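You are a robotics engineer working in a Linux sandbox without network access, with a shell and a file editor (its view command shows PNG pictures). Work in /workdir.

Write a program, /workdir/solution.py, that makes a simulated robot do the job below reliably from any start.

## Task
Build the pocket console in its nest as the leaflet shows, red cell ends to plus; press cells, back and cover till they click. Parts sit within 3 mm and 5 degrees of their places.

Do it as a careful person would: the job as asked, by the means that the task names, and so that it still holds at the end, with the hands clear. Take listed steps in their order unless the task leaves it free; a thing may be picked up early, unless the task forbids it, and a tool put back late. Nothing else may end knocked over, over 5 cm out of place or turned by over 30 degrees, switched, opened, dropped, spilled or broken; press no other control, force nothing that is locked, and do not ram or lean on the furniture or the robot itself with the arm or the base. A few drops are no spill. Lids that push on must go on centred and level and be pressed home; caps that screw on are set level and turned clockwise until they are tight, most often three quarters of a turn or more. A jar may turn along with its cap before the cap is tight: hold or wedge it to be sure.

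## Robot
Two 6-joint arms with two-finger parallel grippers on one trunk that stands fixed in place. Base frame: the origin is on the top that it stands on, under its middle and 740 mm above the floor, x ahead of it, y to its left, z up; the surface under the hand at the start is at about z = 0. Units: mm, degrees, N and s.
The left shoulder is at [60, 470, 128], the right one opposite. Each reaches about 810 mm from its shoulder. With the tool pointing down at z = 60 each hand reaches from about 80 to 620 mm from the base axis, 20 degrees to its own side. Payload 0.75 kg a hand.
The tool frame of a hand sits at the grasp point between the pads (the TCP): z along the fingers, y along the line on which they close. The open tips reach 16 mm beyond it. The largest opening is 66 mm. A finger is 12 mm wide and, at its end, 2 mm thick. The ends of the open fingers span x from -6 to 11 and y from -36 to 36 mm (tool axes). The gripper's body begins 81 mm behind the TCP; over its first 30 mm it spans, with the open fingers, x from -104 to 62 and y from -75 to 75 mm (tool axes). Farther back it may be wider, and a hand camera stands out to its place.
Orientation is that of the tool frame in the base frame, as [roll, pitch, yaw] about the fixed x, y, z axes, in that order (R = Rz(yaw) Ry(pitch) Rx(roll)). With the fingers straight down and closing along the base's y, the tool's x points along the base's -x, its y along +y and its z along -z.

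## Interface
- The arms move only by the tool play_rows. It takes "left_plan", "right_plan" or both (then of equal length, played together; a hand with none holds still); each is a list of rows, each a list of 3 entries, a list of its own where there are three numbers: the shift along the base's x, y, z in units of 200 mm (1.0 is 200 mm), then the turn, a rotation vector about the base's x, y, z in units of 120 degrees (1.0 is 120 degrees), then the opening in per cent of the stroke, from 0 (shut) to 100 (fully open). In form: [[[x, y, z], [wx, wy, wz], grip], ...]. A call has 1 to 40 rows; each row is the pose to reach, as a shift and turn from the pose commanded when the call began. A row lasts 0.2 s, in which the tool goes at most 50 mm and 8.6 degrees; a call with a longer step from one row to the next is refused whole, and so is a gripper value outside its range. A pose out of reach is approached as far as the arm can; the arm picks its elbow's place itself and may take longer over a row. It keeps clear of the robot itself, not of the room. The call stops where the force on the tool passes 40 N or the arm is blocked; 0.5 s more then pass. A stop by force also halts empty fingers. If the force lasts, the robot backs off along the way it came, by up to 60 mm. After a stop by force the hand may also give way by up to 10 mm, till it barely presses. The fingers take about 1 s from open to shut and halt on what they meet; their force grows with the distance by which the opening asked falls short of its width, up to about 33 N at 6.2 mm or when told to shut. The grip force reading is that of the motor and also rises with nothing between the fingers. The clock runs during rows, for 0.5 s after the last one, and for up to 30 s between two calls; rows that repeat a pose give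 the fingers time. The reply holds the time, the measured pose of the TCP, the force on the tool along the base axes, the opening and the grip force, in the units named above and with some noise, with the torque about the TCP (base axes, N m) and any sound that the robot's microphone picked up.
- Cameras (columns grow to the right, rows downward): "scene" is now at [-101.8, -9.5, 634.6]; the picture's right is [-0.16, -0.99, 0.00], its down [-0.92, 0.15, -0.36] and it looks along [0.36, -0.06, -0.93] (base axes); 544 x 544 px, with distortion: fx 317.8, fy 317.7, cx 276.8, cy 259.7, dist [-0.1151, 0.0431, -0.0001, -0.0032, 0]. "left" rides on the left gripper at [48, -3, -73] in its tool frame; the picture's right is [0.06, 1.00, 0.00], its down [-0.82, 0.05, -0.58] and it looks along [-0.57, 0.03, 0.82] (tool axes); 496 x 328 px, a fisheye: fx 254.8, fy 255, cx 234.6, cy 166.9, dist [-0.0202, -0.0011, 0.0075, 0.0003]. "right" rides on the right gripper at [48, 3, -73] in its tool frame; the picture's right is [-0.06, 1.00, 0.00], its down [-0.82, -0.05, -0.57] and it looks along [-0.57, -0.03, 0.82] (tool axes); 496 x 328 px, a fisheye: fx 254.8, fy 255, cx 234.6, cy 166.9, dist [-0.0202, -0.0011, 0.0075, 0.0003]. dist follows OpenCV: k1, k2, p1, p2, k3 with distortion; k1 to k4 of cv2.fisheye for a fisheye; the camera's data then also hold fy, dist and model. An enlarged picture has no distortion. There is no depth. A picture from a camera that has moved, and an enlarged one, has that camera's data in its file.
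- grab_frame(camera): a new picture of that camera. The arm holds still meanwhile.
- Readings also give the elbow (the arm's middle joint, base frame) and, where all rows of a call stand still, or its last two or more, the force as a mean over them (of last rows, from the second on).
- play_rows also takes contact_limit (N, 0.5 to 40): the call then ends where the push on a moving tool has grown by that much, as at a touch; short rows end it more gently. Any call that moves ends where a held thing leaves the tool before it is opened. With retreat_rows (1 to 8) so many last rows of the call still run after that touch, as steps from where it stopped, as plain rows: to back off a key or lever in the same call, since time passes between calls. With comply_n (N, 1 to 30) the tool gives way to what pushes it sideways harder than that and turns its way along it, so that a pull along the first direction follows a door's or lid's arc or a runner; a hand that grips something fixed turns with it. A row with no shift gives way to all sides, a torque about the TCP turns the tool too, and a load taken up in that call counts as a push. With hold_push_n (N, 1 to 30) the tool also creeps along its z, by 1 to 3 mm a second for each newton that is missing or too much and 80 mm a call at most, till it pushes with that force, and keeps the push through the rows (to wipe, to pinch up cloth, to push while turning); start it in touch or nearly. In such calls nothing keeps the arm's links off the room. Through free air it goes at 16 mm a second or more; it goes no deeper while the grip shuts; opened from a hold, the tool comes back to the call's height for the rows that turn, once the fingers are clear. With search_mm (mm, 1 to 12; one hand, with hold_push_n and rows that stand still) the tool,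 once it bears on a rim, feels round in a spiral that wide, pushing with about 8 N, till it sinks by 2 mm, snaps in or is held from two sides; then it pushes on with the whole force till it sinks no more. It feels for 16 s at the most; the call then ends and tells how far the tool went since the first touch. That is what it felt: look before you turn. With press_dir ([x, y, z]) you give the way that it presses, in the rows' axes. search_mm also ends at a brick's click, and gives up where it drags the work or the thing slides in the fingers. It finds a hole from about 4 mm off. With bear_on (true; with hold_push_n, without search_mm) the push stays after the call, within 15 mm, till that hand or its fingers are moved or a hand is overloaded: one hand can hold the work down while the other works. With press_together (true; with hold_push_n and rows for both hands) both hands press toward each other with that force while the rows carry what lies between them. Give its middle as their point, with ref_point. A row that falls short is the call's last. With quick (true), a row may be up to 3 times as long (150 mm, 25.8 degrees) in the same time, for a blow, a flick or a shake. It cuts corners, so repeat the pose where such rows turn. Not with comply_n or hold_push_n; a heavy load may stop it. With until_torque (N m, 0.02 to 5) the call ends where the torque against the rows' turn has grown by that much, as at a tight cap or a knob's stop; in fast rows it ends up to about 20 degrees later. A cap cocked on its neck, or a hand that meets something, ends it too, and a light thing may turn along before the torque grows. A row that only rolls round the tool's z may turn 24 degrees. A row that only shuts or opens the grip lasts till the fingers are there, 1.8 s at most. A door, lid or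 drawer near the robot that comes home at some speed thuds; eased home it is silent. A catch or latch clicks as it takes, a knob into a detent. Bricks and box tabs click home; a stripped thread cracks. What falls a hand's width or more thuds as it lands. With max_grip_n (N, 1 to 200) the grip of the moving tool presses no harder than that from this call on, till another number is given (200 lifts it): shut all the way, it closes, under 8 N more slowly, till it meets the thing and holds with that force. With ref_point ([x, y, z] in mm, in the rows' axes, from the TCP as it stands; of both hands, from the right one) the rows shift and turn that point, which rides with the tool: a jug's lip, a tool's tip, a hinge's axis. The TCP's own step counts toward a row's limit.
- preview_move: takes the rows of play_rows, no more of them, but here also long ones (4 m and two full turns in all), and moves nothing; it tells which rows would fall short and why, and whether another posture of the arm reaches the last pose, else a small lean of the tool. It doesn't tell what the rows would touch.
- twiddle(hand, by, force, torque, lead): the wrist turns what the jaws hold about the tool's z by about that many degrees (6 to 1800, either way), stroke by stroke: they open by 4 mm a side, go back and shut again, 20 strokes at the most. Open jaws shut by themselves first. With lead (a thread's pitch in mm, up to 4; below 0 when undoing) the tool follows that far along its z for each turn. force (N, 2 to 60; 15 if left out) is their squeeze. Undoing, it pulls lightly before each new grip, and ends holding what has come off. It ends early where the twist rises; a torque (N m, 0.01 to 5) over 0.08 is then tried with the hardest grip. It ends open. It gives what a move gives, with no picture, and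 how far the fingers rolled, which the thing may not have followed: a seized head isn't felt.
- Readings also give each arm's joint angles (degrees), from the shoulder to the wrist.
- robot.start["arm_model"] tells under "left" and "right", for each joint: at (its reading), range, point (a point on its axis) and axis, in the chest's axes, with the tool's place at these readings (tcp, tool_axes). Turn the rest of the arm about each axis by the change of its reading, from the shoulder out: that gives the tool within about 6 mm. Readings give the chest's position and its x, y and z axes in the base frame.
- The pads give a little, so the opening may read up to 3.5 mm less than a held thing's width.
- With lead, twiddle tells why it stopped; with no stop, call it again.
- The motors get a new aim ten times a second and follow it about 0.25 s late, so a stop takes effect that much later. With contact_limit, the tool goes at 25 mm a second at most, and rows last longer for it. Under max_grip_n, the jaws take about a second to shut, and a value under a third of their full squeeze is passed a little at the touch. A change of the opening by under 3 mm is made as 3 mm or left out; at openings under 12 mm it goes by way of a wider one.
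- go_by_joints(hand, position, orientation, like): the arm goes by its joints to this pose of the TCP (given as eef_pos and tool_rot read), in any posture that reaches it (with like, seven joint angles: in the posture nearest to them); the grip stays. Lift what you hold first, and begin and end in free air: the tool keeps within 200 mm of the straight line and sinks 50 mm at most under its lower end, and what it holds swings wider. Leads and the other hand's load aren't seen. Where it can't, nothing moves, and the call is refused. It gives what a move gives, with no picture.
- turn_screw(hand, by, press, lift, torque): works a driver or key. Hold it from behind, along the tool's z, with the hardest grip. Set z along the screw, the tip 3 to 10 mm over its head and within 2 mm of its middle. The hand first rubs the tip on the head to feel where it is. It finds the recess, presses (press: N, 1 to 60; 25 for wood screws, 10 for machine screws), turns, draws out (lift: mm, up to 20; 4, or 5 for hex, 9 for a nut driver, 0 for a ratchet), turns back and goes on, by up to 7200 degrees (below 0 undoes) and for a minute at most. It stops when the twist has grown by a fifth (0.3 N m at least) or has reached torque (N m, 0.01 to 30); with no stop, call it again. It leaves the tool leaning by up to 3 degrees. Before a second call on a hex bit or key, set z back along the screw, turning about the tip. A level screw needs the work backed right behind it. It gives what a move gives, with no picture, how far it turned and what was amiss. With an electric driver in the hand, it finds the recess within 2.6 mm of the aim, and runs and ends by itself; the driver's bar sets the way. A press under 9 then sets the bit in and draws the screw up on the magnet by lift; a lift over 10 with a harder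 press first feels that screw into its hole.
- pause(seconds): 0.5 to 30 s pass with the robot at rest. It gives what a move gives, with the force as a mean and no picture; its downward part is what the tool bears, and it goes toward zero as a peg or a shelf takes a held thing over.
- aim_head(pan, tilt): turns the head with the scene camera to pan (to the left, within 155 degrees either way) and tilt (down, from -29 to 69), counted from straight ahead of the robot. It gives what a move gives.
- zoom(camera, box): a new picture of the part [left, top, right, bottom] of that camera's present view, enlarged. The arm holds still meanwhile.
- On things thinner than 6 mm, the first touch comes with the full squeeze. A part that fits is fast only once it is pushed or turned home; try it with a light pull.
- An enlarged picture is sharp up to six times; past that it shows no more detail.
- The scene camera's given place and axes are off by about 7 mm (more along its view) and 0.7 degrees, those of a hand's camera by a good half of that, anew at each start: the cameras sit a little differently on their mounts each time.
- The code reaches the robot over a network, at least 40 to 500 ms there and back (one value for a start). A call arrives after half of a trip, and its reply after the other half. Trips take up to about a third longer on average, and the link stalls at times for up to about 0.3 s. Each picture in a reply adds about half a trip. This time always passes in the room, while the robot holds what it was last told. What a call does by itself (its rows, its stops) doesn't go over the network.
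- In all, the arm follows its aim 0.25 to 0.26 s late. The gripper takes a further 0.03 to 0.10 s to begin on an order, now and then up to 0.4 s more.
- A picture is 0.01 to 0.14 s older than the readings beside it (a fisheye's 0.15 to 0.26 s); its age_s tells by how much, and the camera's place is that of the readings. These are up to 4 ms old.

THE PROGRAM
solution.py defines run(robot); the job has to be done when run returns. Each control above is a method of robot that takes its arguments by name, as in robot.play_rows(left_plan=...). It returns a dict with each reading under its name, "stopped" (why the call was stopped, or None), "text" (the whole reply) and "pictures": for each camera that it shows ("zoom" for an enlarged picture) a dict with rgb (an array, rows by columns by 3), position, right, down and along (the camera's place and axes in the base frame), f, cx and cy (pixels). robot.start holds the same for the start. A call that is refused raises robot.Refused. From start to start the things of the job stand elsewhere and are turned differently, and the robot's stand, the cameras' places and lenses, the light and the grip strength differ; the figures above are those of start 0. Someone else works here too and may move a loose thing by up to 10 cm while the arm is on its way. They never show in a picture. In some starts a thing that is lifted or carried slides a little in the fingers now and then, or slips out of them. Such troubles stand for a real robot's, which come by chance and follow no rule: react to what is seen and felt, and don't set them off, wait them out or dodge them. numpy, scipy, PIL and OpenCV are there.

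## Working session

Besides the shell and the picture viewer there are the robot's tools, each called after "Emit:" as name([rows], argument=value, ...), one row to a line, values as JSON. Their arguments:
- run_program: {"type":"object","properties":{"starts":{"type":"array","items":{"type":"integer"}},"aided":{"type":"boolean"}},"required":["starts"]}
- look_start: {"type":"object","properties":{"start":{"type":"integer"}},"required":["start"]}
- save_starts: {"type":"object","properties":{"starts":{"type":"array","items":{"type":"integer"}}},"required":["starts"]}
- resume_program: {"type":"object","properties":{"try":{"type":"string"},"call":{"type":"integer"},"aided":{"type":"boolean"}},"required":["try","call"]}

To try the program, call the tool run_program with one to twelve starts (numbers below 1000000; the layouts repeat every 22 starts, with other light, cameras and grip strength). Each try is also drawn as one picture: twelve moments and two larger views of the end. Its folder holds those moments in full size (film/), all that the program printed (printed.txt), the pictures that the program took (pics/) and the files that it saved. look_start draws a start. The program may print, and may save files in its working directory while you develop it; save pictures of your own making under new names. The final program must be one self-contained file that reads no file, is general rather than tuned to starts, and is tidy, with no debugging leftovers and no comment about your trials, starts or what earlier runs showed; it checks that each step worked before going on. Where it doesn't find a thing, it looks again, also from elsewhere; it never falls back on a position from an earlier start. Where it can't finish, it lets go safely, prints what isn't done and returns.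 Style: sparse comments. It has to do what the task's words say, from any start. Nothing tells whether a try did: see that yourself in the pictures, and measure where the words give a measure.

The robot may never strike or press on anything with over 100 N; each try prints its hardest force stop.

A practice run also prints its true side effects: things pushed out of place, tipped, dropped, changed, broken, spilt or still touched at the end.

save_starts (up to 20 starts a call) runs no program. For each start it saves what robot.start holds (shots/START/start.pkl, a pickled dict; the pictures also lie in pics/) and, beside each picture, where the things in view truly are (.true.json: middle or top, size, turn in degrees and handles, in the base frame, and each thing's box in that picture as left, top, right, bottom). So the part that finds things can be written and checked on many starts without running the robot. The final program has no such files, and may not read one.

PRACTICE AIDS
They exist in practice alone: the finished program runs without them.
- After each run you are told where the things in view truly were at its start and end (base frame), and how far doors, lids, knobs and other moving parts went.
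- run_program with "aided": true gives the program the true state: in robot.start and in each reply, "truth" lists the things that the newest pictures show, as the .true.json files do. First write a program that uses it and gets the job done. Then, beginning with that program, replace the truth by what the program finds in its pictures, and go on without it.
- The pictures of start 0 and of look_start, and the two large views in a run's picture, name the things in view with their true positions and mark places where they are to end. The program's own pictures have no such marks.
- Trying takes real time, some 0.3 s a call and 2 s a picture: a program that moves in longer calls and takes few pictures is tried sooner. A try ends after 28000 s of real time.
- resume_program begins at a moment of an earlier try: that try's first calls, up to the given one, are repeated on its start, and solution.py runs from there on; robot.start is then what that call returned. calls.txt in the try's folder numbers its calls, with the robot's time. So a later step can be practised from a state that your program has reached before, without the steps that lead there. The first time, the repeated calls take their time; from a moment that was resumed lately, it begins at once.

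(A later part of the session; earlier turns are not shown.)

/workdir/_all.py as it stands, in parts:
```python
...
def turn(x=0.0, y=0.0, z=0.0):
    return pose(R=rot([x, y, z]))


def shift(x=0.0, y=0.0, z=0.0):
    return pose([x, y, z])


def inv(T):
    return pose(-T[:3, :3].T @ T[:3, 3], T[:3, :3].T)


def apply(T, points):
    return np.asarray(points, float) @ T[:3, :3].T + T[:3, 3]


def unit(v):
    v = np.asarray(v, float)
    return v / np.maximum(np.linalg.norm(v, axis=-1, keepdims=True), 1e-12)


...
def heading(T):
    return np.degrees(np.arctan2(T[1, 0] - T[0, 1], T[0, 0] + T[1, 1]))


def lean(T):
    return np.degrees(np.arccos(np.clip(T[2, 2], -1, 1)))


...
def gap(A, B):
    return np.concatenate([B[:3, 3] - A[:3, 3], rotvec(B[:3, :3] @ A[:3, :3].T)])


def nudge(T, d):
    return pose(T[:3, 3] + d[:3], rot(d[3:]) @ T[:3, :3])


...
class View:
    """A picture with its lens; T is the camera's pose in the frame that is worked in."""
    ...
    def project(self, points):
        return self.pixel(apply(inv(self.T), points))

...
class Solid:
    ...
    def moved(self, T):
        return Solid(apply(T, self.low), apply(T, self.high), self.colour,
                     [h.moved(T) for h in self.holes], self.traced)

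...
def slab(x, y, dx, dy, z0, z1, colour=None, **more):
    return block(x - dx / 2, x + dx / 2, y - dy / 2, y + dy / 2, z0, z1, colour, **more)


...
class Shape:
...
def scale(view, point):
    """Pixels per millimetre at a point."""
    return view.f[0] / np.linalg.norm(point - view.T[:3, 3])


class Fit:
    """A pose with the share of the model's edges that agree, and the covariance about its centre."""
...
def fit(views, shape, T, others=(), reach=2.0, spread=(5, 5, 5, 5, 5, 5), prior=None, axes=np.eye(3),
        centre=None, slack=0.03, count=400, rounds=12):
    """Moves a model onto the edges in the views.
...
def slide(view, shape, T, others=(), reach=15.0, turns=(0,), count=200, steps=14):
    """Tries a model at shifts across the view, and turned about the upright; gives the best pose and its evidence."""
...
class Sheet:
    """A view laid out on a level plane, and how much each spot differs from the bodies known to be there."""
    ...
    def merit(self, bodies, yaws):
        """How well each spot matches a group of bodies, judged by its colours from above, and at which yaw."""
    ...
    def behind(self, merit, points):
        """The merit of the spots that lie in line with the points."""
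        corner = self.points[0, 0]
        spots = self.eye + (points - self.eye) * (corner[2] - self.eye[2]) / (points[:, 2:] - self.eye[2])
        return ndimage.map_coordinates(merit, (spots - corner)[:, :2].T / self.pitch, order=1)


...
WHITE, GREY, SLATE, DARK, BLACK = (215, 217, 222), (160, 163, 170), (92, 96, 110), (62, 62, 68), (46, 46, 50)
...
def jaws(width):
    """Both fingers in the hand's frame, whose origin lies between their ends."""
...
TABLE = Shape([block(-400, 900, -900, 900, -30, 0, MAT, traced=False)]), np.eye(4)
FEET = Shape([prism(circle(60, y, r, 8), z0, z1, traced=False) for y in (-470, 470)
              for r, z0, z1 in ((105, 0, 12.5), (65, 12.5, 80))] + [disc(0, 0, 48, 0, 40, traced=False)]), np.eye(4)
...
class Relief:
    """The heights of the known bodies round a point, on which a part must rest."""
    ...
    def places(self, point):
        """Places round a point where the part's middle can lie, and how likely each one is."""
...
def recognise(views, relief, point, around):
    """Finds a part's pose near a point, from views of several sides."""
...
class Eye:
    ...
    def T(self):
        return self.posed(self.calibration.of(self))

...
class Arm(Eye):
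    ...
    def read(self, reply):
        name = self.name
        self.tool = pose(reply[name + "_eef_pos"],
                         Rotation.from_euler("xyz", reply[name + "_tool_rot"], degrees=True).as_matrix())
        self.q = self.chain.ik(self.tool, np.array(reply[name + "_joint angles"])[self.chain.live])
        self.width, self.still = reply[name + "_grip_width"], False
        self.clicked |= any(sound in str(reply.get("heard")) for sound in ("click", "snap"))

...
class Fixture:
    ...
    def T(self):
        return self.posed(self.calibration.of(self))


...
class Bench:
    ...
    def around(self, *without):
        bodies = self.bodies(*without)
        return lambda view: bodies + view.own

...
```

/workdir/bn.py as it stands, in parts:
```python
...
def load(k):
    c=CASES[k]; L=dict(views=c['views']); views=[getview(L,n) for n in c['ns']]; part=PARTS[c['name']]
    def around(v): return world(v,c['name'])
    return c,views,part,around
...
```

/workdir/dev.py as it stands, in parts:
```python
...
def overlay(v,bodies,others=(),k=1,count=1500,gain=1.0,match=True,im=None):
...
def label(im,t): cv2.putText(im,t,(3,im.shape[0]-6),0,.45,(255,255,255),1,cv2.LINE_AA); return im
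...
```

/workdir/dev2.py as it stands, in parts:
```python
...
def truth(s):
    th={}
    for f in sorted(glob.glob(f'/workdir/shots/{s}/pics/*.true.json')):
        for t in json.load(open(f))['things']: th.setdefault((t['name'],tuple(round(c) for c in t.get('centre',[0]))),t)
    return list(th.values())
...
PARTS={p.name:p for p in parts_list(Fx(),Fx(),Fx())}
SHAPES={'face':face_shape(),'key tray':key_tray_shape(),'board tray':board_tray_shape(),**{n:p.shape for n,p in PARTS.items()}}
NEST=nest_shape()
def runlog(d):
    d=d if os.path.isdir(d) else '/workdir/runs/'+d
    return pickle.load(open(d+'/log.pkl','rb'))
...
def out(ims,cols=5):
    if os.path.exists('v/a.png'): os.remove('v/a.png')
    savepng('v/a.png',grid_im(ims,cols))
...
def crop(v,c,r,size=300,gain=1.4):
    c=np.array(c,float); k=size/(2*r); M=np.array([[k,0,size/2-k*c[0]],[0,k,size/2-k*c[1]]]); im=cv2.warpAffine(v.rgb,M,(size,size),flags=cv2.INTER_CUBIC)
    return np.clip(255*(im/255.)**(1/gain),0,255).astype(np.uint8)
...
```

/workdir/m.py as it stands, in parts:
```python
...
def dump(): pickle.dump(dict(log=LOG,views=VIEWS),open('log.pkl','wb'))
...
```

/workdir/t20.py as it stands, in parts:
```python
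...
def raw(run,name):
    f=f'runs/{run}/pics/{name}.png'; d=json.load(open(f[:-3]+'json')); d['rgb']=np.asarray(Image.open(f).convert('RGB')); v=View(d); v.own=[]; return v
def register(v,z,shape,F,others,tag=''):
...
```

View /workdir/v/a.png

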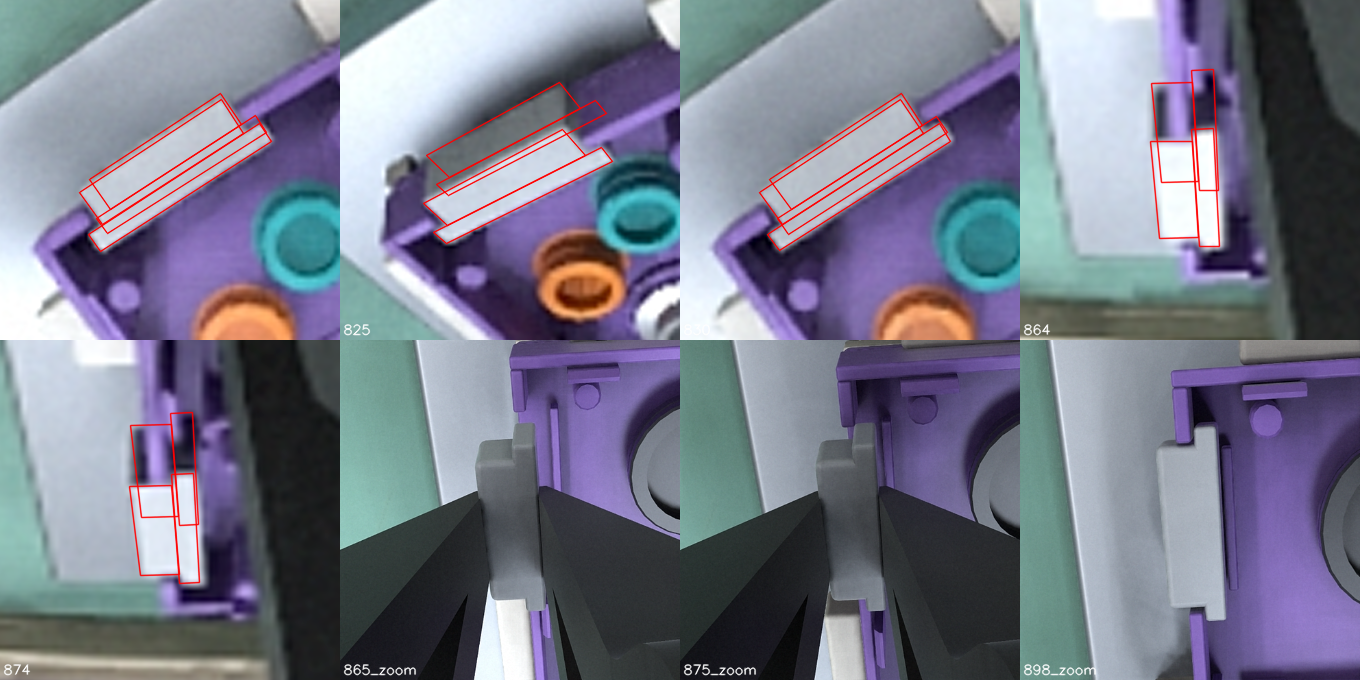

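```bash
cd /workdir && ls runs/033_start184/pics | grep png | awk -F_ '$1>=1370 && $1<1560' | sed 's/.png//' | tr '\n' ' '; echo; sed -n '/^def nest_shape/,/^def key_tray/p;/^def board_tray_shape/,/^def [a-z]*_shape/p' src/e_models.py | head -50; cat src/d_tint.py
```

```text
1372_zoom 1373_zoom 1374_zoom 1380_left 1381_zoom 1385_left 1386_zoom 1390_left 1391_zoom 1394_zoom 1395_zoom 1396_zoom 1397_zoom 1398_zoom 1399_zoom 1403_left 1407_left 1408_zoom 1412_left 1413_zoom 1417_left 1418_zoom 1424_left 1425_zoom 1440_zoom 1441_zoom 1442_zoom 1447_left 1448_zoom 1452_left 1453_zoom 1457_left 1458_zoom 1466_left 1467_zoom 1488_zoom 1489_zoom 1490_zoom 1495_left 1496_zoom 1500_left 1501_zoom 1507_left 1508_zoom 1512_zoom 1513_zoom 1514_zoom 1515_zoom 1516_zoom 1517_zoom 1522_left 1523_zoom 1527_left 1528_zoom 1533_left 1534_zoom 1540_left 1544_left 1545_zoom 1549_left 1550_zoom 1555_left 1556_zoom 
def nest_shape():
    clamps = [clamp for s in SIGNS for clamp in (block(s * 30.2, s * 37, -25.9, 25.9, 14.5, 24.3, IVORY),
                                                 block(-19.9, 19.9, s * 73, s * 80, 14.5, 24.3, IVORY))]
    return Shape([slab(0, 0, 94.1, 182.3, 0, 14.5, STEEL)] + clamps)


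def tray_shape(x, y, stands):
    solids = [slab(0, 0, 2 * x, 2 * y, 0, 4, TAN), block(x - 2.65, x, -39, 39, 9.9, 30, traced=False)]
    for s in SIGNS:
        solids += [block(s * x, s * (x - 2.65), -y, y, 4, 9.9, TAN),
                   block(2.65 - x, x - 2.65, s * y, s * (y - 2.65), 4, 9.9, TAN)]
    return Shape(solids + stands)


def key_tray_shape():
def board_tray_shape():
    cradles = [slab(x, y, 16, 5, 4, 12, TAN, traced=False) for x in (-56, -88) for y in (-61, -31)]
    return tray_shape(124.7, 94.8, cradles)


def speaker_shape():


# ---------------------------------------------------------------- finding things by colour

def tint(rgb):
    """Two measures of hue and a lightly weighted one of brightness."""
    log = np.log(np.asarray(rgb, np.float32) + 8)
    return np.stack([log[..., 0] - log[..., 1], log[..., 2] - log[..., 1], 0.3 * log.mean(-1)], -1)


def lattice(middle, half, pitch):
    steps = [np.arange(-int(h / pitch), int(h / pitch) + 1) * pitch for h in half]
    return np.stack(np.meshgrid(*steps, [0.0], indexing="ij"), -1)[:, :, 0] + middle


class Sheet:
    """A view laid out on a level plane, and how much each spot differs from the bodies known to be there."""

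    def __init__(self, view, bodies, middle, half, pitch):
        self.pitch, self.eye, self.points = pitch, view.T[:3, 3], lattice(middle, half, pitch)
        px = view.project(self.points)
        smooth = cv2.GaussianBlur(view.rgb, (0, 0), max(0.3, 0.35 * pitch * scale(view, middle)))
        self.tint = tint(cv2.remap(smooth, px.astype(np.float32), None, cv2.INTER_LINEAR))
        rays = unit(self.points - self.eye)
        _, colour, owner = cast(bodies, self.eye, rays.reshape(-1, 3))
        known, owner = tint(colour).reshape(self.tint.shape), owner.reshape(px.shape[:2])
        seen = view.inside(px) & (rays @ view.T[:3, 2] > 0.3) & np.isfinite(known[..., 0])
        self.novelty = np.zeros(seen.shape, np.float32)
        if not seen.any():
            return
        self.tint -= np.median((self.tint - known)[seen], 0)
        for body in np.unique(owner[seen]):
            mine = seen & (owner == body)
            known[mine] += np.clip(np.median((self.tint - known)[mine], 0), -0.1, 0.1)
        step = max(1, round(1.2 / pitch))
        differences = [np.sum((self.tint - np.roll(known, (i * step, j * step), (0, 1))) ** 2, -1)
                       for i in (-1, 0, 1) for j in (-1, 0, 1)]
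        least = np.nan_to_num(np.min(differences, 0)) * seen
        self.novelty = (least ** 2 / (least ** 2 + 0.13 ** 4)).astype(np.float32)

    def likeness(self, paint):
        width = 0.17 + 0.18 * np.linalg.norm(paint[:2] - tint(GREY)[:2])
        return np.exp(-0.5 * np.sum((self.tint - paint) ** 2, -1) / width ** 2).astype(np.float32)

    def merit(self, bodies, yaws):
        """How well each spot matches a group of bodies, judged by its colours from above, and at which yaw."""
        size = max(np.linalg.norm(apply(T, shape.corners)[:, :2], axis=1).max() for shape, T in bodies)
        rim = 3 + 0.1 * size
        points = lattice(np.zeros(3), (size + rim + self.pitch,) * 2, self.pitch)
        eye = np.array([0, 0, 5000.0])
        _, colour, owner = cast(bodies, eye, unit(points - eye).reshape(-1, 3))
        inside = (owner >= 0).reshape(points.shape[:2])
        paints = tint(np.where(np.isnan(colour), GREY, colour)).reshape(points.shape)
        ring = ~inside & (ndimage.distance_transform_edt(~inside) * self.pitch < rim)
        layers, left = [], inside.copy()
        while left.sum() > 0.04 * inside.sum():
            values, counts = np.unique(paints[left].round(1), axis=0, return_counts=True)
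            paint = values[counts.argmax()]
            mask = left & (np.linalg.norm(paints - paint, axis=-1) < 0.15)
            left &= ~mask
            kernel = mask / inside.sum() - 0.6 * ring / ring.sum() * mask.sum() / inside.sum()
            layers.append((self.novelty * self.likeness(paint), kernel.astype(np.float32)))
        maps = []
        for yaw in yaws:
            M = cv2.getRotationMatrix2D(((len(points) - 1) / 2,) * 2, float(yaw), 1.0)
            maps.append(sum(cv2.filter2D(layer, -1, cv2.warpAffine(kernel, M, kernel.shape),
                                         borderType=cv2.BORDER_CONSTANT) for layer, kernel in layers))
        return np.max(maps, 0), np.asarray(yaws)[np.argmax(maps, 0)]

    def peaks(self, merit, apart, count):
        merit, found = merit.copy(), []
        for _ in range(count):
            found.append(np.unravel_index(merit.argmax(), merit.shape))
            merit[np.linalg.norm(self.points - self.points[found[-1]], axis=-1) < apart] = -1
        return found

    def behind(self, merit, points):
        """The merit of the spots that lie in line with the points."""
        corner = self.points[0, 0]
        spots = self.eye + (points - self.eye) * (corner[2] - self.eye[2]) / (points[:, 2:] - self.eye[2])
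        return ndimage.map_coordinates(merit, (spots - corner)[:, :2].T / self.pitch, order=1)
```

View /workdir/v/c184.png

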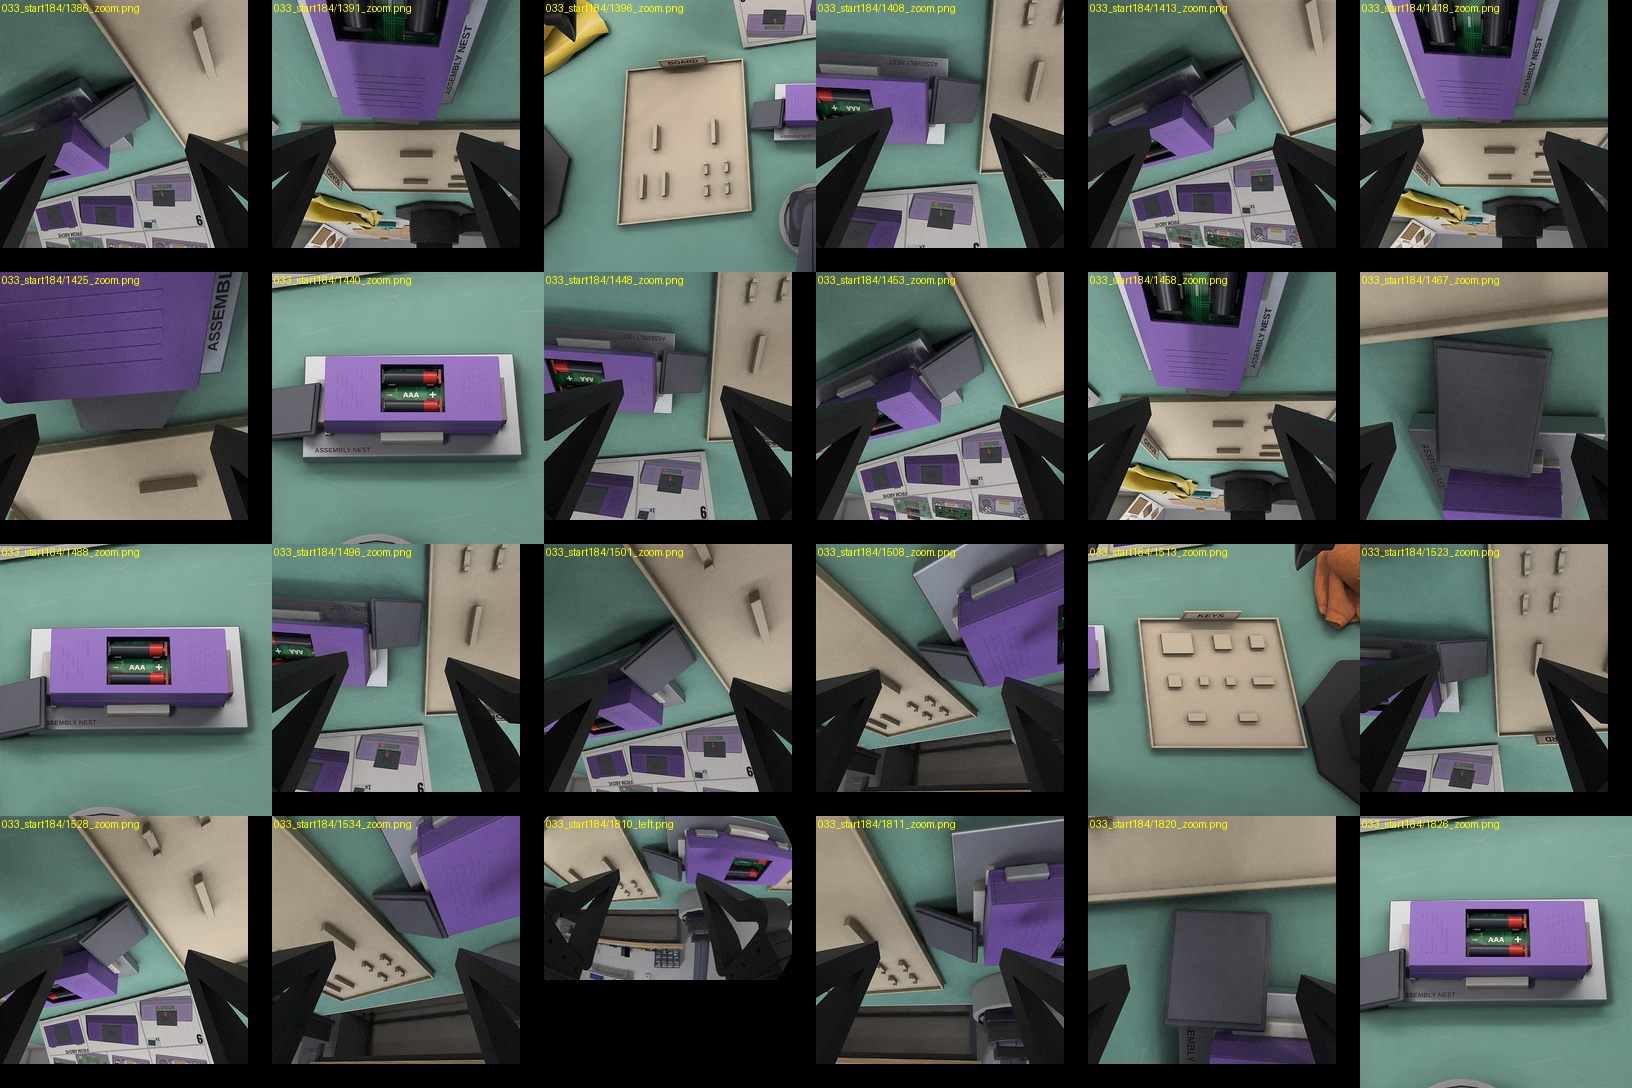

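```bash
cd /workdir && ls runs/033_start184/pics | grep png | awk -F_ '$1>=1790' | sed 's/.png//' | tr '\n' ' '; cat > t23.py <<'EOF'
exec(open('t20.py').read().split("if __name__")[0])
F=shift(170,-30,0)
print([ (t['name'],t['centre'],t['yaw']) for t in truth(8) if 'tray' in t['name'] or 'nest' in t['name']])
shape=Shape(SHAPES['face'].solids+[s.moved(PARTS['back'].seat) for s in SHAPES['back'].solids]+NEST.solids)
V={}
for a in (1380,1385,1390,1407,1412,1417,1424,1447,1452,1457,1466,1495,1500,1507,1522,1527,1533,1800,1805,1810,1819):
    try: v,z=raw('033_start184',f'{a}_left'),raw('033_start184',f'{a+1}_zoom')
    except FileNotFoundError: print('no',a); continue
    hand=v.T.copy(); register(v,z,shape,F,[],a); V[a]={k:x for k,x in z.__dict__.items() if k!='slopes'}
pickle.dump(V,open('c184.pkl','wb'))
EOF
python t23.py
```

```text
1791_left 1796_left 1800_left 1801_zoom 1805_left 1806_zoom 1810_left 1811_zoom 1819_left 1820_zoom 1826_zoom 1827_zoom 1828_zoom 1832_left 1833_zoom 1840_left 1841_zoom 1845_left 1846_zoom 1850_zoom 1851_zoom 1852_zoom 1853_zoom 1854_zoom 1855_zoom 1859_left 1860_zoom 1864_left 1865_zoom 1869_left 1870_zoom 1875_left 1879_left 1880_zoom 1884_left 1885_zoom 1889_left 1890_zoom 1894_left 1898_left 1899_zoom 1904_left 1905_zoom 1909_left 1910_zoom 1914_left 1918_left 1919_zoom 1924_left 1925_zoom 1929_left 1930_zoom 1934_left 1938_left 1939_zoom 1943_left 1944_zoom 1948_left 1949_zoom 1953_left 1958_left 1963_left 1968_left 1972_left 1977_left 1984_right 1989_right 1994_right 1998_right 2006_left 2007_zoom 2011_left 2012_zoom 2017_left 2018_zoom 2025_right 2031_zoom 2032_zoom 2033_zoom 2034_zoom 2035_zoom 2036_zoom 2037_zoom 2038_zoom 2039_zoom 2043_left 2044_zoom 2048_left 2049_zoom 2053_left 2054_zoom 2058_left 2063_left 2067_left 2068_zoom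 2072_left 2073_zoom 2077_left 2078_zoom 2082_left 2086_left 2093_left 2099_left 2103_left 2104_zoom 2109_left 2110_zoom 2114_left 2115_zoom 2120_left 2125_left 2126_zoom 2130_left 2131_zoom 2135_left 2136_zoom 2140_left 2145_left 2146_zoom 2150_left 2151_zoom 2155_left 2156_zoom 2160_left 2164_left 2165_zoom 2169_left 2170_zoom 2174_left 2175_zoom 2179_left 2187_right 2192_right 2197_right 2201_right 2207_left 2208_zoom 2215_right 2221_zoom 2222_zoom 2223_zoom 2224_zoom 2225_zoom 2226_zoom 2227_zoom 2228_zoom 2229_zoom 2234_left 2235_zoom 2239_left 2240_zoom 2244_left 2245_zoom 2249_left 2254_left 2258_left 2259_zoom 2263_left 2264_zoom 2268_left 2269_zoom 2276_left 2277_zoom []
1380 reg 0.58 196 [-10.21  -5.9   -2.54  -1.86   1.1   -1.96]
1385 reg 0.4 183 [-9.67 -1.05 -7.89  0.44  0.75 -2.14]
1390 reg 0.81 197 [-4.79  2.31 -5.31 -1.23  1.99 -1.78]
1407 reg 0.57 179 [-9.06 -5.85 -3.43 -1.73  0.43 -1.63]
1412 reg 0.51 196 [-7.12 -2.3  -9.11  0.4   0.92 -1.39]
1417 reg 0.77 215 [-5.12  1.55 -5.8  -1.07  2.06 -1.84]
1424 reg 1.0 195 [-5.26 -0.55 -3.82 -2.2   1.36 -1.93]
1447 reg 0.65 189 [-10.57  -7.74  -2.97  -1.05   1.68  -2.52]
1452 reg 0.56 193 [-6.52 -5.13 -9.41  0.48  0.87 -2.2 ]
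1457 reg 0.8 205 [-5.44 -1.16 -5.33 -1.09  2.98 -2.77]
1466 reg 0.56 169 [-5.51 -4.22 -1.33 -1.12 -0.46 -1.86]
1495 reg 0.63 194 [-10.82  -7.27  -2.13  -1.02   1.66  -2.49]
1500 reg 0.41 179 [-11.2   -1.64  -7.09   0.83   1.24  -2.32]
1507 reg 0.65 152 [-7.59 -1.22 -0.89 -1.96  1.61 -2.85]
1522 reg 0.5 228 [-11.14  -8.34  -5.2   -0.33   2.33  -2.97]
1527 reg 0.41 181 [-12.44  -1.64  -7.01   0.72   1.18  -3.08]
1533 reg 0.64 166 [-8.15 -1.9  -1.09 -2.01  1.66 -2.72]
1800 reg 0.7 208 [-12.75  -2.38  -2.88  -0.59   2.24  -2.53]
1805 reg 0.59 177 [-7.4  -4.44 -3.17 -0.23 -0.18 -1.47]
1810 reg 0.65 174 [-6.7  -2.13  0.77 -2.28  0.91 -2.41]
1819 reg 0.57 229 [-11.41  -0.22  -2.59  -1.13   2.08  -2.29]
```

```bash
cd /workdir && cat > t23.py <<'EOF'
exec(open('t20.py').read().split("if __name__")[0])
F=shift(170,-30,0)
L=runlog('032_start89'); d=[d for d in L['views'].values() if d['eye']=='left'][-1]; CAM=inv(d['hand'])@d['T']; del L
tr=[t for t in json.load(open('runs/033_start184/pics/1396_zoom.json')).get('things',[])]
B=None
for f in glob.glob('runs/0[23]*_start*/log.pkl'):
    if int(f.split('start')[1].split('/')[0])%22==8: L=pickle.load(open(f,'rb')); W=list(L['views'].values())[-1]['world']; B=F@inv(W['face'])@W['board tray']; print(f,B[:3,3],heading(B)); break
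con=Shape(SHAPES['face'].solids+[s.moved(PARTS['back'].seat) for s in SHAPES['back'].solids])
shape=Shape(con.solids+NEST.solids+[s.moved(inv(F)@B) for s in SHAPES['board tray'].solids])
V={}
for a in (1380,1385,1390,1407,1412,1417,1424,1447,1452,1457,1466,1495,1500,1507,1522,1527,1533,1800,1805,1810,1819,1859,1864,1869):
    v,z=raw('033_start184',f'{a}_left'),raw('033_start184',f'{a+1}_zoom'); own=[(jaws(66),v.T@inv(CAM))]
    T=shift(-8,-3,-4)@F@turn(z=-2); best=Fit(F)
    for depth in (0,6,-6):
        T0=slide(v,shape,shift(*depth*unit(v.T[:3,3]-F[:3,3]))@T,own,10,(-2,0,2))[0]
        for span in (6,3,1.5):
            f=fit([v],shape,T0,own,span,(20,20,20,5,5,5),centre=(0,90,20)); T0=f.T
        best=max(best,f,key=lambda f:f.score)
    M=F@inv(best.T); z.T=M@z.T; z.own=[(jaws(66),M@own[0][1])]; print(a,round(best.score,2),gap(F,best.T))
    V[a]={k:x for k,x in z.__dict__.items() if k!='slopes'}
pickle.dump((V,B),open('c184.pkl','wb'))
EOF
python t23.py
cat > t24.py <<'EOF'
exec(open('dev2.py').read())
F=shift(170,-30,0); D,B=pickle.load(open('c184.pkl','rb')); V={}
for a,d in D.items():
    v=View.__new__(View); v.__dict__.update(d); v.slopes={}; V[a]=v
con=Shape(SHAPES['face'].solids+[s.moved(PARTS['back'].seat) for s in SHAPES['back'].solids])
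bodies=[TABLE,FEET,(NEST,F),(con,F),(SHAPES['board tray'],B)]; part=PARTS['cover']; around=lambda v: bodies+v.own
ims=[]
for ns,pt in (((1380,1385,1390),(165,75,18)),((1407,1412,1417),(165,75,18)),((1447,1452,1457),(165,75,18)),((1495,1500,1507),(145,75,18)),((1522,1527,1533),(145,75,18)),((1800,1805,1810),(145,75,18))):
    t0=time.time(); point=np.array(pt,float); relief=Relief(bodies,point,part); places,chance=relief.places(point); votes=0; size=part.shape.size; tr=[]
    for k,n in enumerate(ns):
        v=V[n]; half=2*size+(14 if k else 30)
        sheet=Sheet(v,around(v),point,(half,half),size/14); merit=sheet.merit([(part.shape,shift(*-part.shape.middle))],np.arange(0,180,10))[0]
        votes=votes+sheet.behind(np.maximum(merit,0),places)*chance; point=places[votes.argmax()]; tr.append(point.round())
    views=[V[n] for n in ns]; f=recognise(views,relief,point,around)
    print(ns,tr,round(votes.max(),2),'score',round(f.score,2),int(f.count),apply(f.T,part.shape.middle),'lean',round(lean(f.T)),'head',round(heading(f.T)),round(time.time()-t0))
    ims+=[label(overlay(v,[(part.shape,f.T)],around(v),k=0.52,count=300),str(n)) for v,n in zip(views,ns)]
out(ims,6)
EOF
python t24.py
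```

```text
runs/027_start52/log.pkl [132.27 196.9    0.19] 6.374838681980204
1380 0.67 [-10.39  -5.69  -3.07  -1.36   1.58  -2.31]
1385 0.61 [-9.93 -2.08 -7.82  0.25  1.53 -2.51]
1390 0.73 [-5.35  2.11 -5.12 -1.42  2.43 -2.23]
1407 0.61 [-9.22 -5.33 -3.23 -1.4   0.62 -1.65]
1412 0.66 [-8.28 -2.24 -8.66  0.34  0.94 -2.17]
1417 0.72 [-5.65  1.45 -5.53 -1.4   2.39 -2.39]
1424 0.79 [-5.88 -0.16 -4.43 -1.51  1.87 -2.31]
1447 0.67 [-10.6   -7.92  -3.32  -1.19   1.76  -2.61]
1452 0.66 [-12.65  -1.73  -4.84   0.18   2.78  -3.07]
1457 0.75 [-5.25 -1.08 -5.24 -1.26  2.83 -2.63]
1466 0.71 [-5.96 -2.76 -1.38 -1.55 -0.29 -1.94]
1495 0.61 [-10.7   -7.41  -2.31  -1.28   1.61  -2.35]
1500 0.66 [-12.45  -1.7   -5.94   0.01   1.75  -2.75]
1507 0.64 [-6.14 -1.66  0.08 -2.42  1.08 -2.45]
1522 0.62 [-14.84  -6.68   4.93  -3.     1.81  -2.6 ]
1527 0.62 [-11.95  -2.18  -6.26  -0.11   1.07  -2.56]
1533 0.62 [-8.14 -2.03 -1.15 -2.35  1.39 -2.42]
1800 0.72 [-13.47  -1.3   -2.09  -0.03   3.26  -2.52]
1805 0.7 [-7.75 -3.91 -3.08 -0.8   0.17 -2.26]
1810 0.61 [-6.36 -2.4   0.64 -2.67  0.5  -1.85]
1819 0.64 [-10.41   1.09  -1.76  -0.33   0.54  -2.68]
1859 0.62 [-14.03  -1.83  -3.22  -1.45   2.    -2.92]
1864 0.74 [-8.04 -4.47 -3.06 -0.89 -0.58 -1.64]
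1869 0.62 [-7.13 -2.58  1.04 -2.58  0.6  -2.25]
(1380, 1385, 1390) [array([163.,  79.,  13.]), array([165.,  79.,  13.]), array([165.,  79.,  13.])] 1.11 score 0.48 290 [161.69  86.49  10.86] lean 171 head -45 4
(1407, 1412, 1417) [array([163.,  81.,  13.]), array([165.,  81.,  13.]), array([163.,  81.,  17.])] 1.11 score 0.56 238 [163.25  76.69  23.23] lean 156 head 173 4
(1447, 1452, 1457) [array([163.,  81.,  13.]), array([163.,  81.,  15.]), array([161.,  81.,  17.])] 1.18 score 0.45 345 [162.38  77.49  16.02] lean 16 head -174 3
(1495, 1500, 1507) [array([141.,  81.,  15.]), array([141.,  79.,  15.]), array([143.,  77.,  13.])] 1.42 score 0.53 400 [140.86  74.95  16.64] lean 27 head -179 4
(1522, 1527, 1533) [array([141.,  79.,  15.]), array([141.,  79.,  15.]), array([143.,  77.,  13.])] 1.42 score 0.49 442 [143.69  75.76  20.38] lean 24 head -175 4
(1800, 1805, 1810) [array([143.,  79.,  15.]), array([143.,  77.,  13.]), array([143.,  77.,  13.])] 1.3 score 0.53 444 [141.    73.83  15.77] lean 14 head -175 4
```

View /workdir/v/a.png

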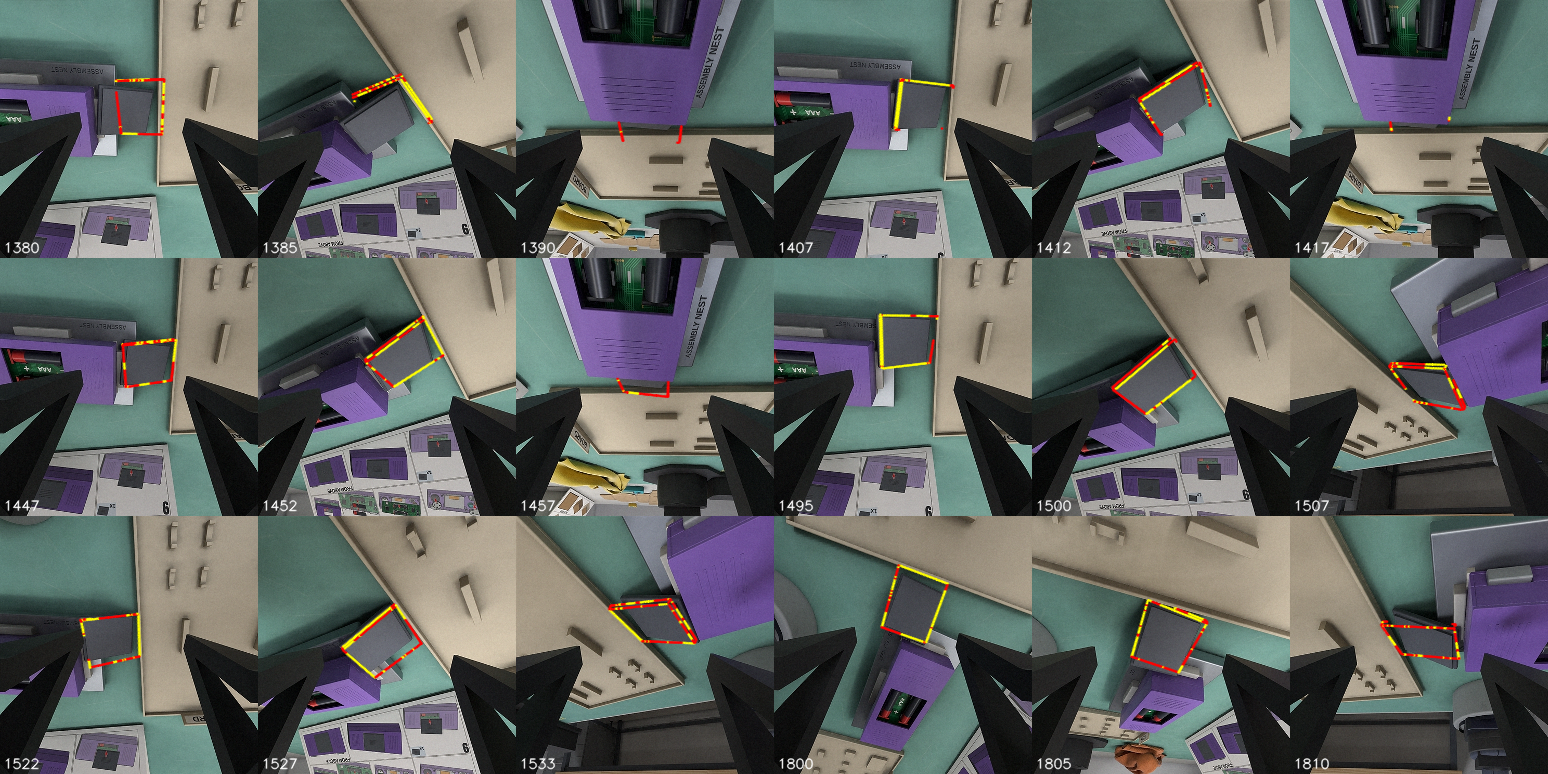

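```bash
cd /workdir && cat > t25.py <<'EOF'
exec(open('t24.py').read().split("ims=[]")[0])
rng=np.random.default_rng(0); c=shift(*part.shape.middle); ims=[]
for ns,pt in (((1380,1385,1390),(165,76,18)),((1447,1452,1457),(163,76,18)),((1495,1500,1507),(141,75,18)),((1522,1527,1533),(141,75,18)),((1800,1805,1810),(141,75,18)),((1859,1864,1869),(141,75,18))):
    views=[V[n] for n in ns]; res=[]
    for k in range(40):
        T=shift(*pt)@turn(z=5)@turn(x=-28)@inv(c); T=nudge(T@c,rng.normal(size=6)*[2,2,2,5,4,4])@inv(c)
        res.append(fit(views,part.shape,T,around,4.7,(3,3,3,12,12,12),slack=0.15,count=120))
    res.sort(key=lambda f:-f.evidence)
    for f in res[:3]: print(ns,round(f.score,2),round(f.evidence),apply(f.T,part.shape.middle),'lean',round(lean(f.T)),'head',round(heading(f.T)))
    f=res[0]
    if ns[0] in(1447,1495,1800): ims+=[label(overlay(v,[(part.shape,f.T)],around(v),k=1,count=300)[100:400,100:450],str(n)) for v,n in zip(views,ns)]
out(ims,3)
EOF
python t25.py
```

```text
(1380, 1385, 1390) 0.67 94 [162.63  72.49  15.87] lean 35 head -7
(1380, 1385, 1390) 0.6 70 [162.3   74.94  17.79] lean 26 head -6
(1380, 1385, 1390) 0.6 69 [164.32  71.22  16.59] lean 26 head -6
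(1447, 1452, 1457) 0.73 145 [162.43  72.62  15.84] lean 27 head -5
(1447, 1452, 1457) 0.73 140 [162.41  72.37  14.85] lean 28 head -5
(1447, 1452, 1457) 0.67 108 [162.31  73.67  17.76] lean 25 head -5
(1495, 1500, 1507) 0.75 169 [141.35  70.56  15.85] lean 28 head 0
(1495, 1500, 1507) 0.7 136 [141.33  74.23  13.83] lean 28 head 0
(1495, 1500, 1507) 0.7 134 [141.34  74.23  13.84] lean 28 head 0
(1522, 1527, 1533) 0.51 34 [143.94  76.01  20.44] lean 26 head 4
(1522, 1527, 1533) 0.51 27 [140.15  75.78  13.5 ] lean 28 head 1
(1522, 1527, 1533) 0.49 26 [142.93  76.    19.39] lean 23 head 6
(1800, 1805, 1810) 0.59 76 [140.54  69.68  16.74] lean 29 head 1
(1800, 1805, 1810) 0.56 62 [140.46  69.83  17.28] lean 30 head 2
(1800, 1805, 1810) 0.58 54 [140.56  74.43  15.16] lean 28 head 1
(1859, 1864, 1869) 0.66 117 [141.26  73.48  14.04] lean 28 head 0
(1859, 1864, 1869) 0.64 105 [141.23  73.45  14.03] lean 28 head 1
(1859, 1864, 1869) 0.64 104 [141.25  73.35  14.09] lean 29 head 1
```

View /workdir/v/a.png

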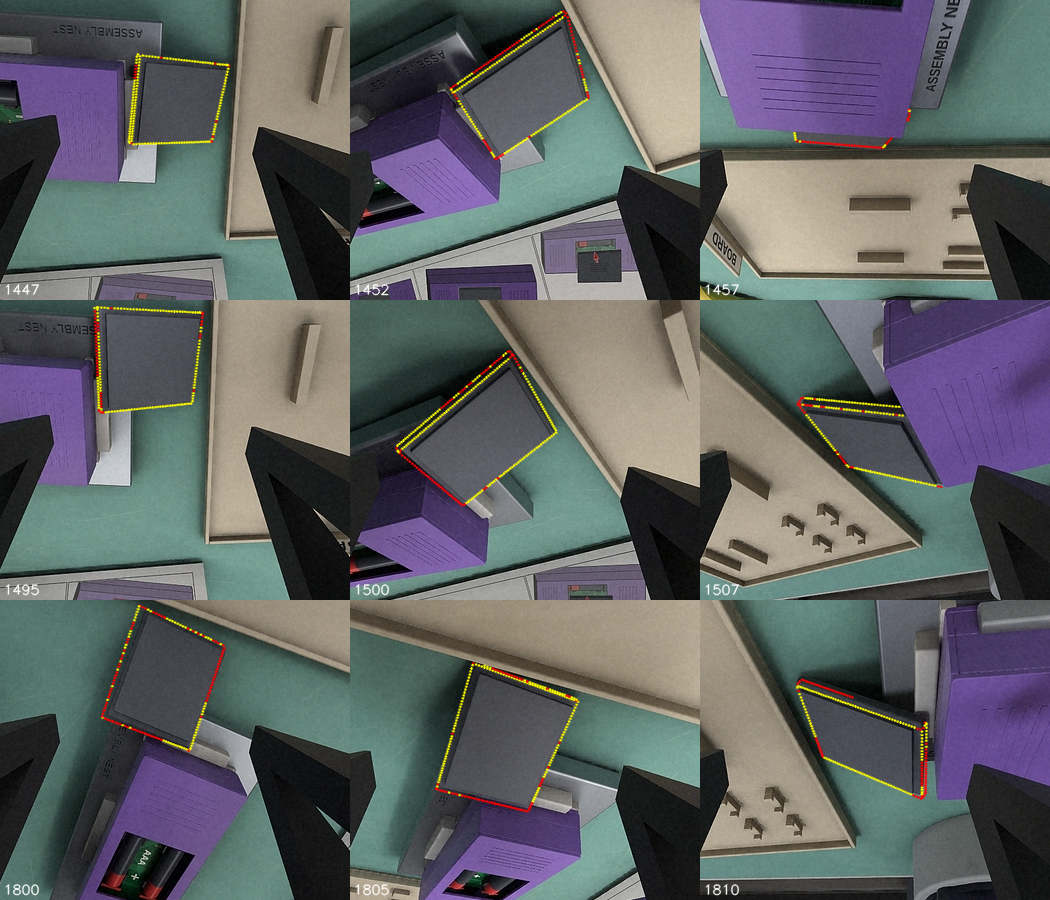

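```bash
cd /workdir && cat > t26.py <<'EOF'
exec(open('t24.py').read().split("ims=[]")[0])
def cover(w,l,h,t=3.5): return Shape([slab(0,0,46.4,56.2,7-t,7,SLATE),slab(0,0,w,l,7-t-h,7-t,SLATE)])
rng=np.random.default_rng(0); ims=[]; sets=[]
sh=cover(42,51,3.5); c=shift(*sh.middle)
for ns,pt in (((1447,1452,1457),(162,74,18)),((1495,1500,1507),(141,73,18)),((1800,1805,1810),(141,73,18)),((1859,1864,1869),(141,73,18))):
    views=[V[n] for n in ns]; res=[]
    for k in range(25):
        T=shift(*pt)@turn(x=-28)@turn(y=180)@inv(c); T=nudge(T@c,rng.normal(size=6)*[2,2,2,3,2,3])@inv(c)
        res.append(fit(views,sh,T,around,3,(3,3,3,12,12,12),slack=0.6,count=120))
    f=max(res,key=lambda f:f.evidence); print(ns,round(f.score,2),round(f.evidence),apply(f.T,sh.middle),'lean',round(lean(f.T))); sets.append((views,f.T))
for n in (1466,1819,1805,1810,1500,1507):
    v=V[n]; pt=np.array([162 if n<1490 else 141,73,18.]); ims.append(label(crop(v,v.project(pt),40*scale(v,pt),430,1.8),str(n)))
out(ims,3)
def q(s): return round(sum(fit(v,s,T,around,1.5,(3,3,3,12,12,12),slack=0.6,count=200).evidence for v,T in sets))
for w in (40,41,42,43): print('w',w,q(cover(w,51,3.5)))
for l in (49,50,51,52,53): print('l',l,q(cover(42,l,3.5)))
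for h in (2,2.5,3,3.5,4): print('h',h,q(cover(42,51,h)))
for t in (2.5,3,3.5,4): print('t',t,q(cover(42,51,7-t,t)))
EOF
python t26.py; python - <<'EOF'
import json,glob
for f in glob.glob('/workdir/shots/8/pics/*.true.json')[:1] or glob.glob('/workdir/shots/*/pics/*scene*.true.json')[:1]:
    print([t for t in json.load(open(f))['things'] if 'cover' in t['name']])
EOF
```

```text
(1447, 1452, 1457) 0.83 236 [162.27  73.86  17.55] lean 153
(1495, 1500, 1507) 0.7 201 [141.06  71.91  17.44] lean 151
(1800, 1805, 1810) 0.76 264 [141.81  70.97  17.03] lean 150
(1859, 1864, 1869) 0.78 283 [141.29  71.11  17.67] lean 152
w 40 868
w 41 830
w 42 955
w 43 859
l 49 751
l 50 831
l 51 955
l 52 906
l 53 619
h 2 904
h 2.5 956
h 3 1003
h 3.5 955
h 4 906
t 2.5 860
t 3 934
t 3.5 955
t 4 920
[{'name': 'battery cover', 'centre': [59.0, 237.0, 15.0], 'size': [57.0, 47.0, 7.0], 'yaw': -85.0, 'tilt': 0, 'foot_top_z': [12.0, 19.0], 'box': [150, 298, 177, 323]}]
```

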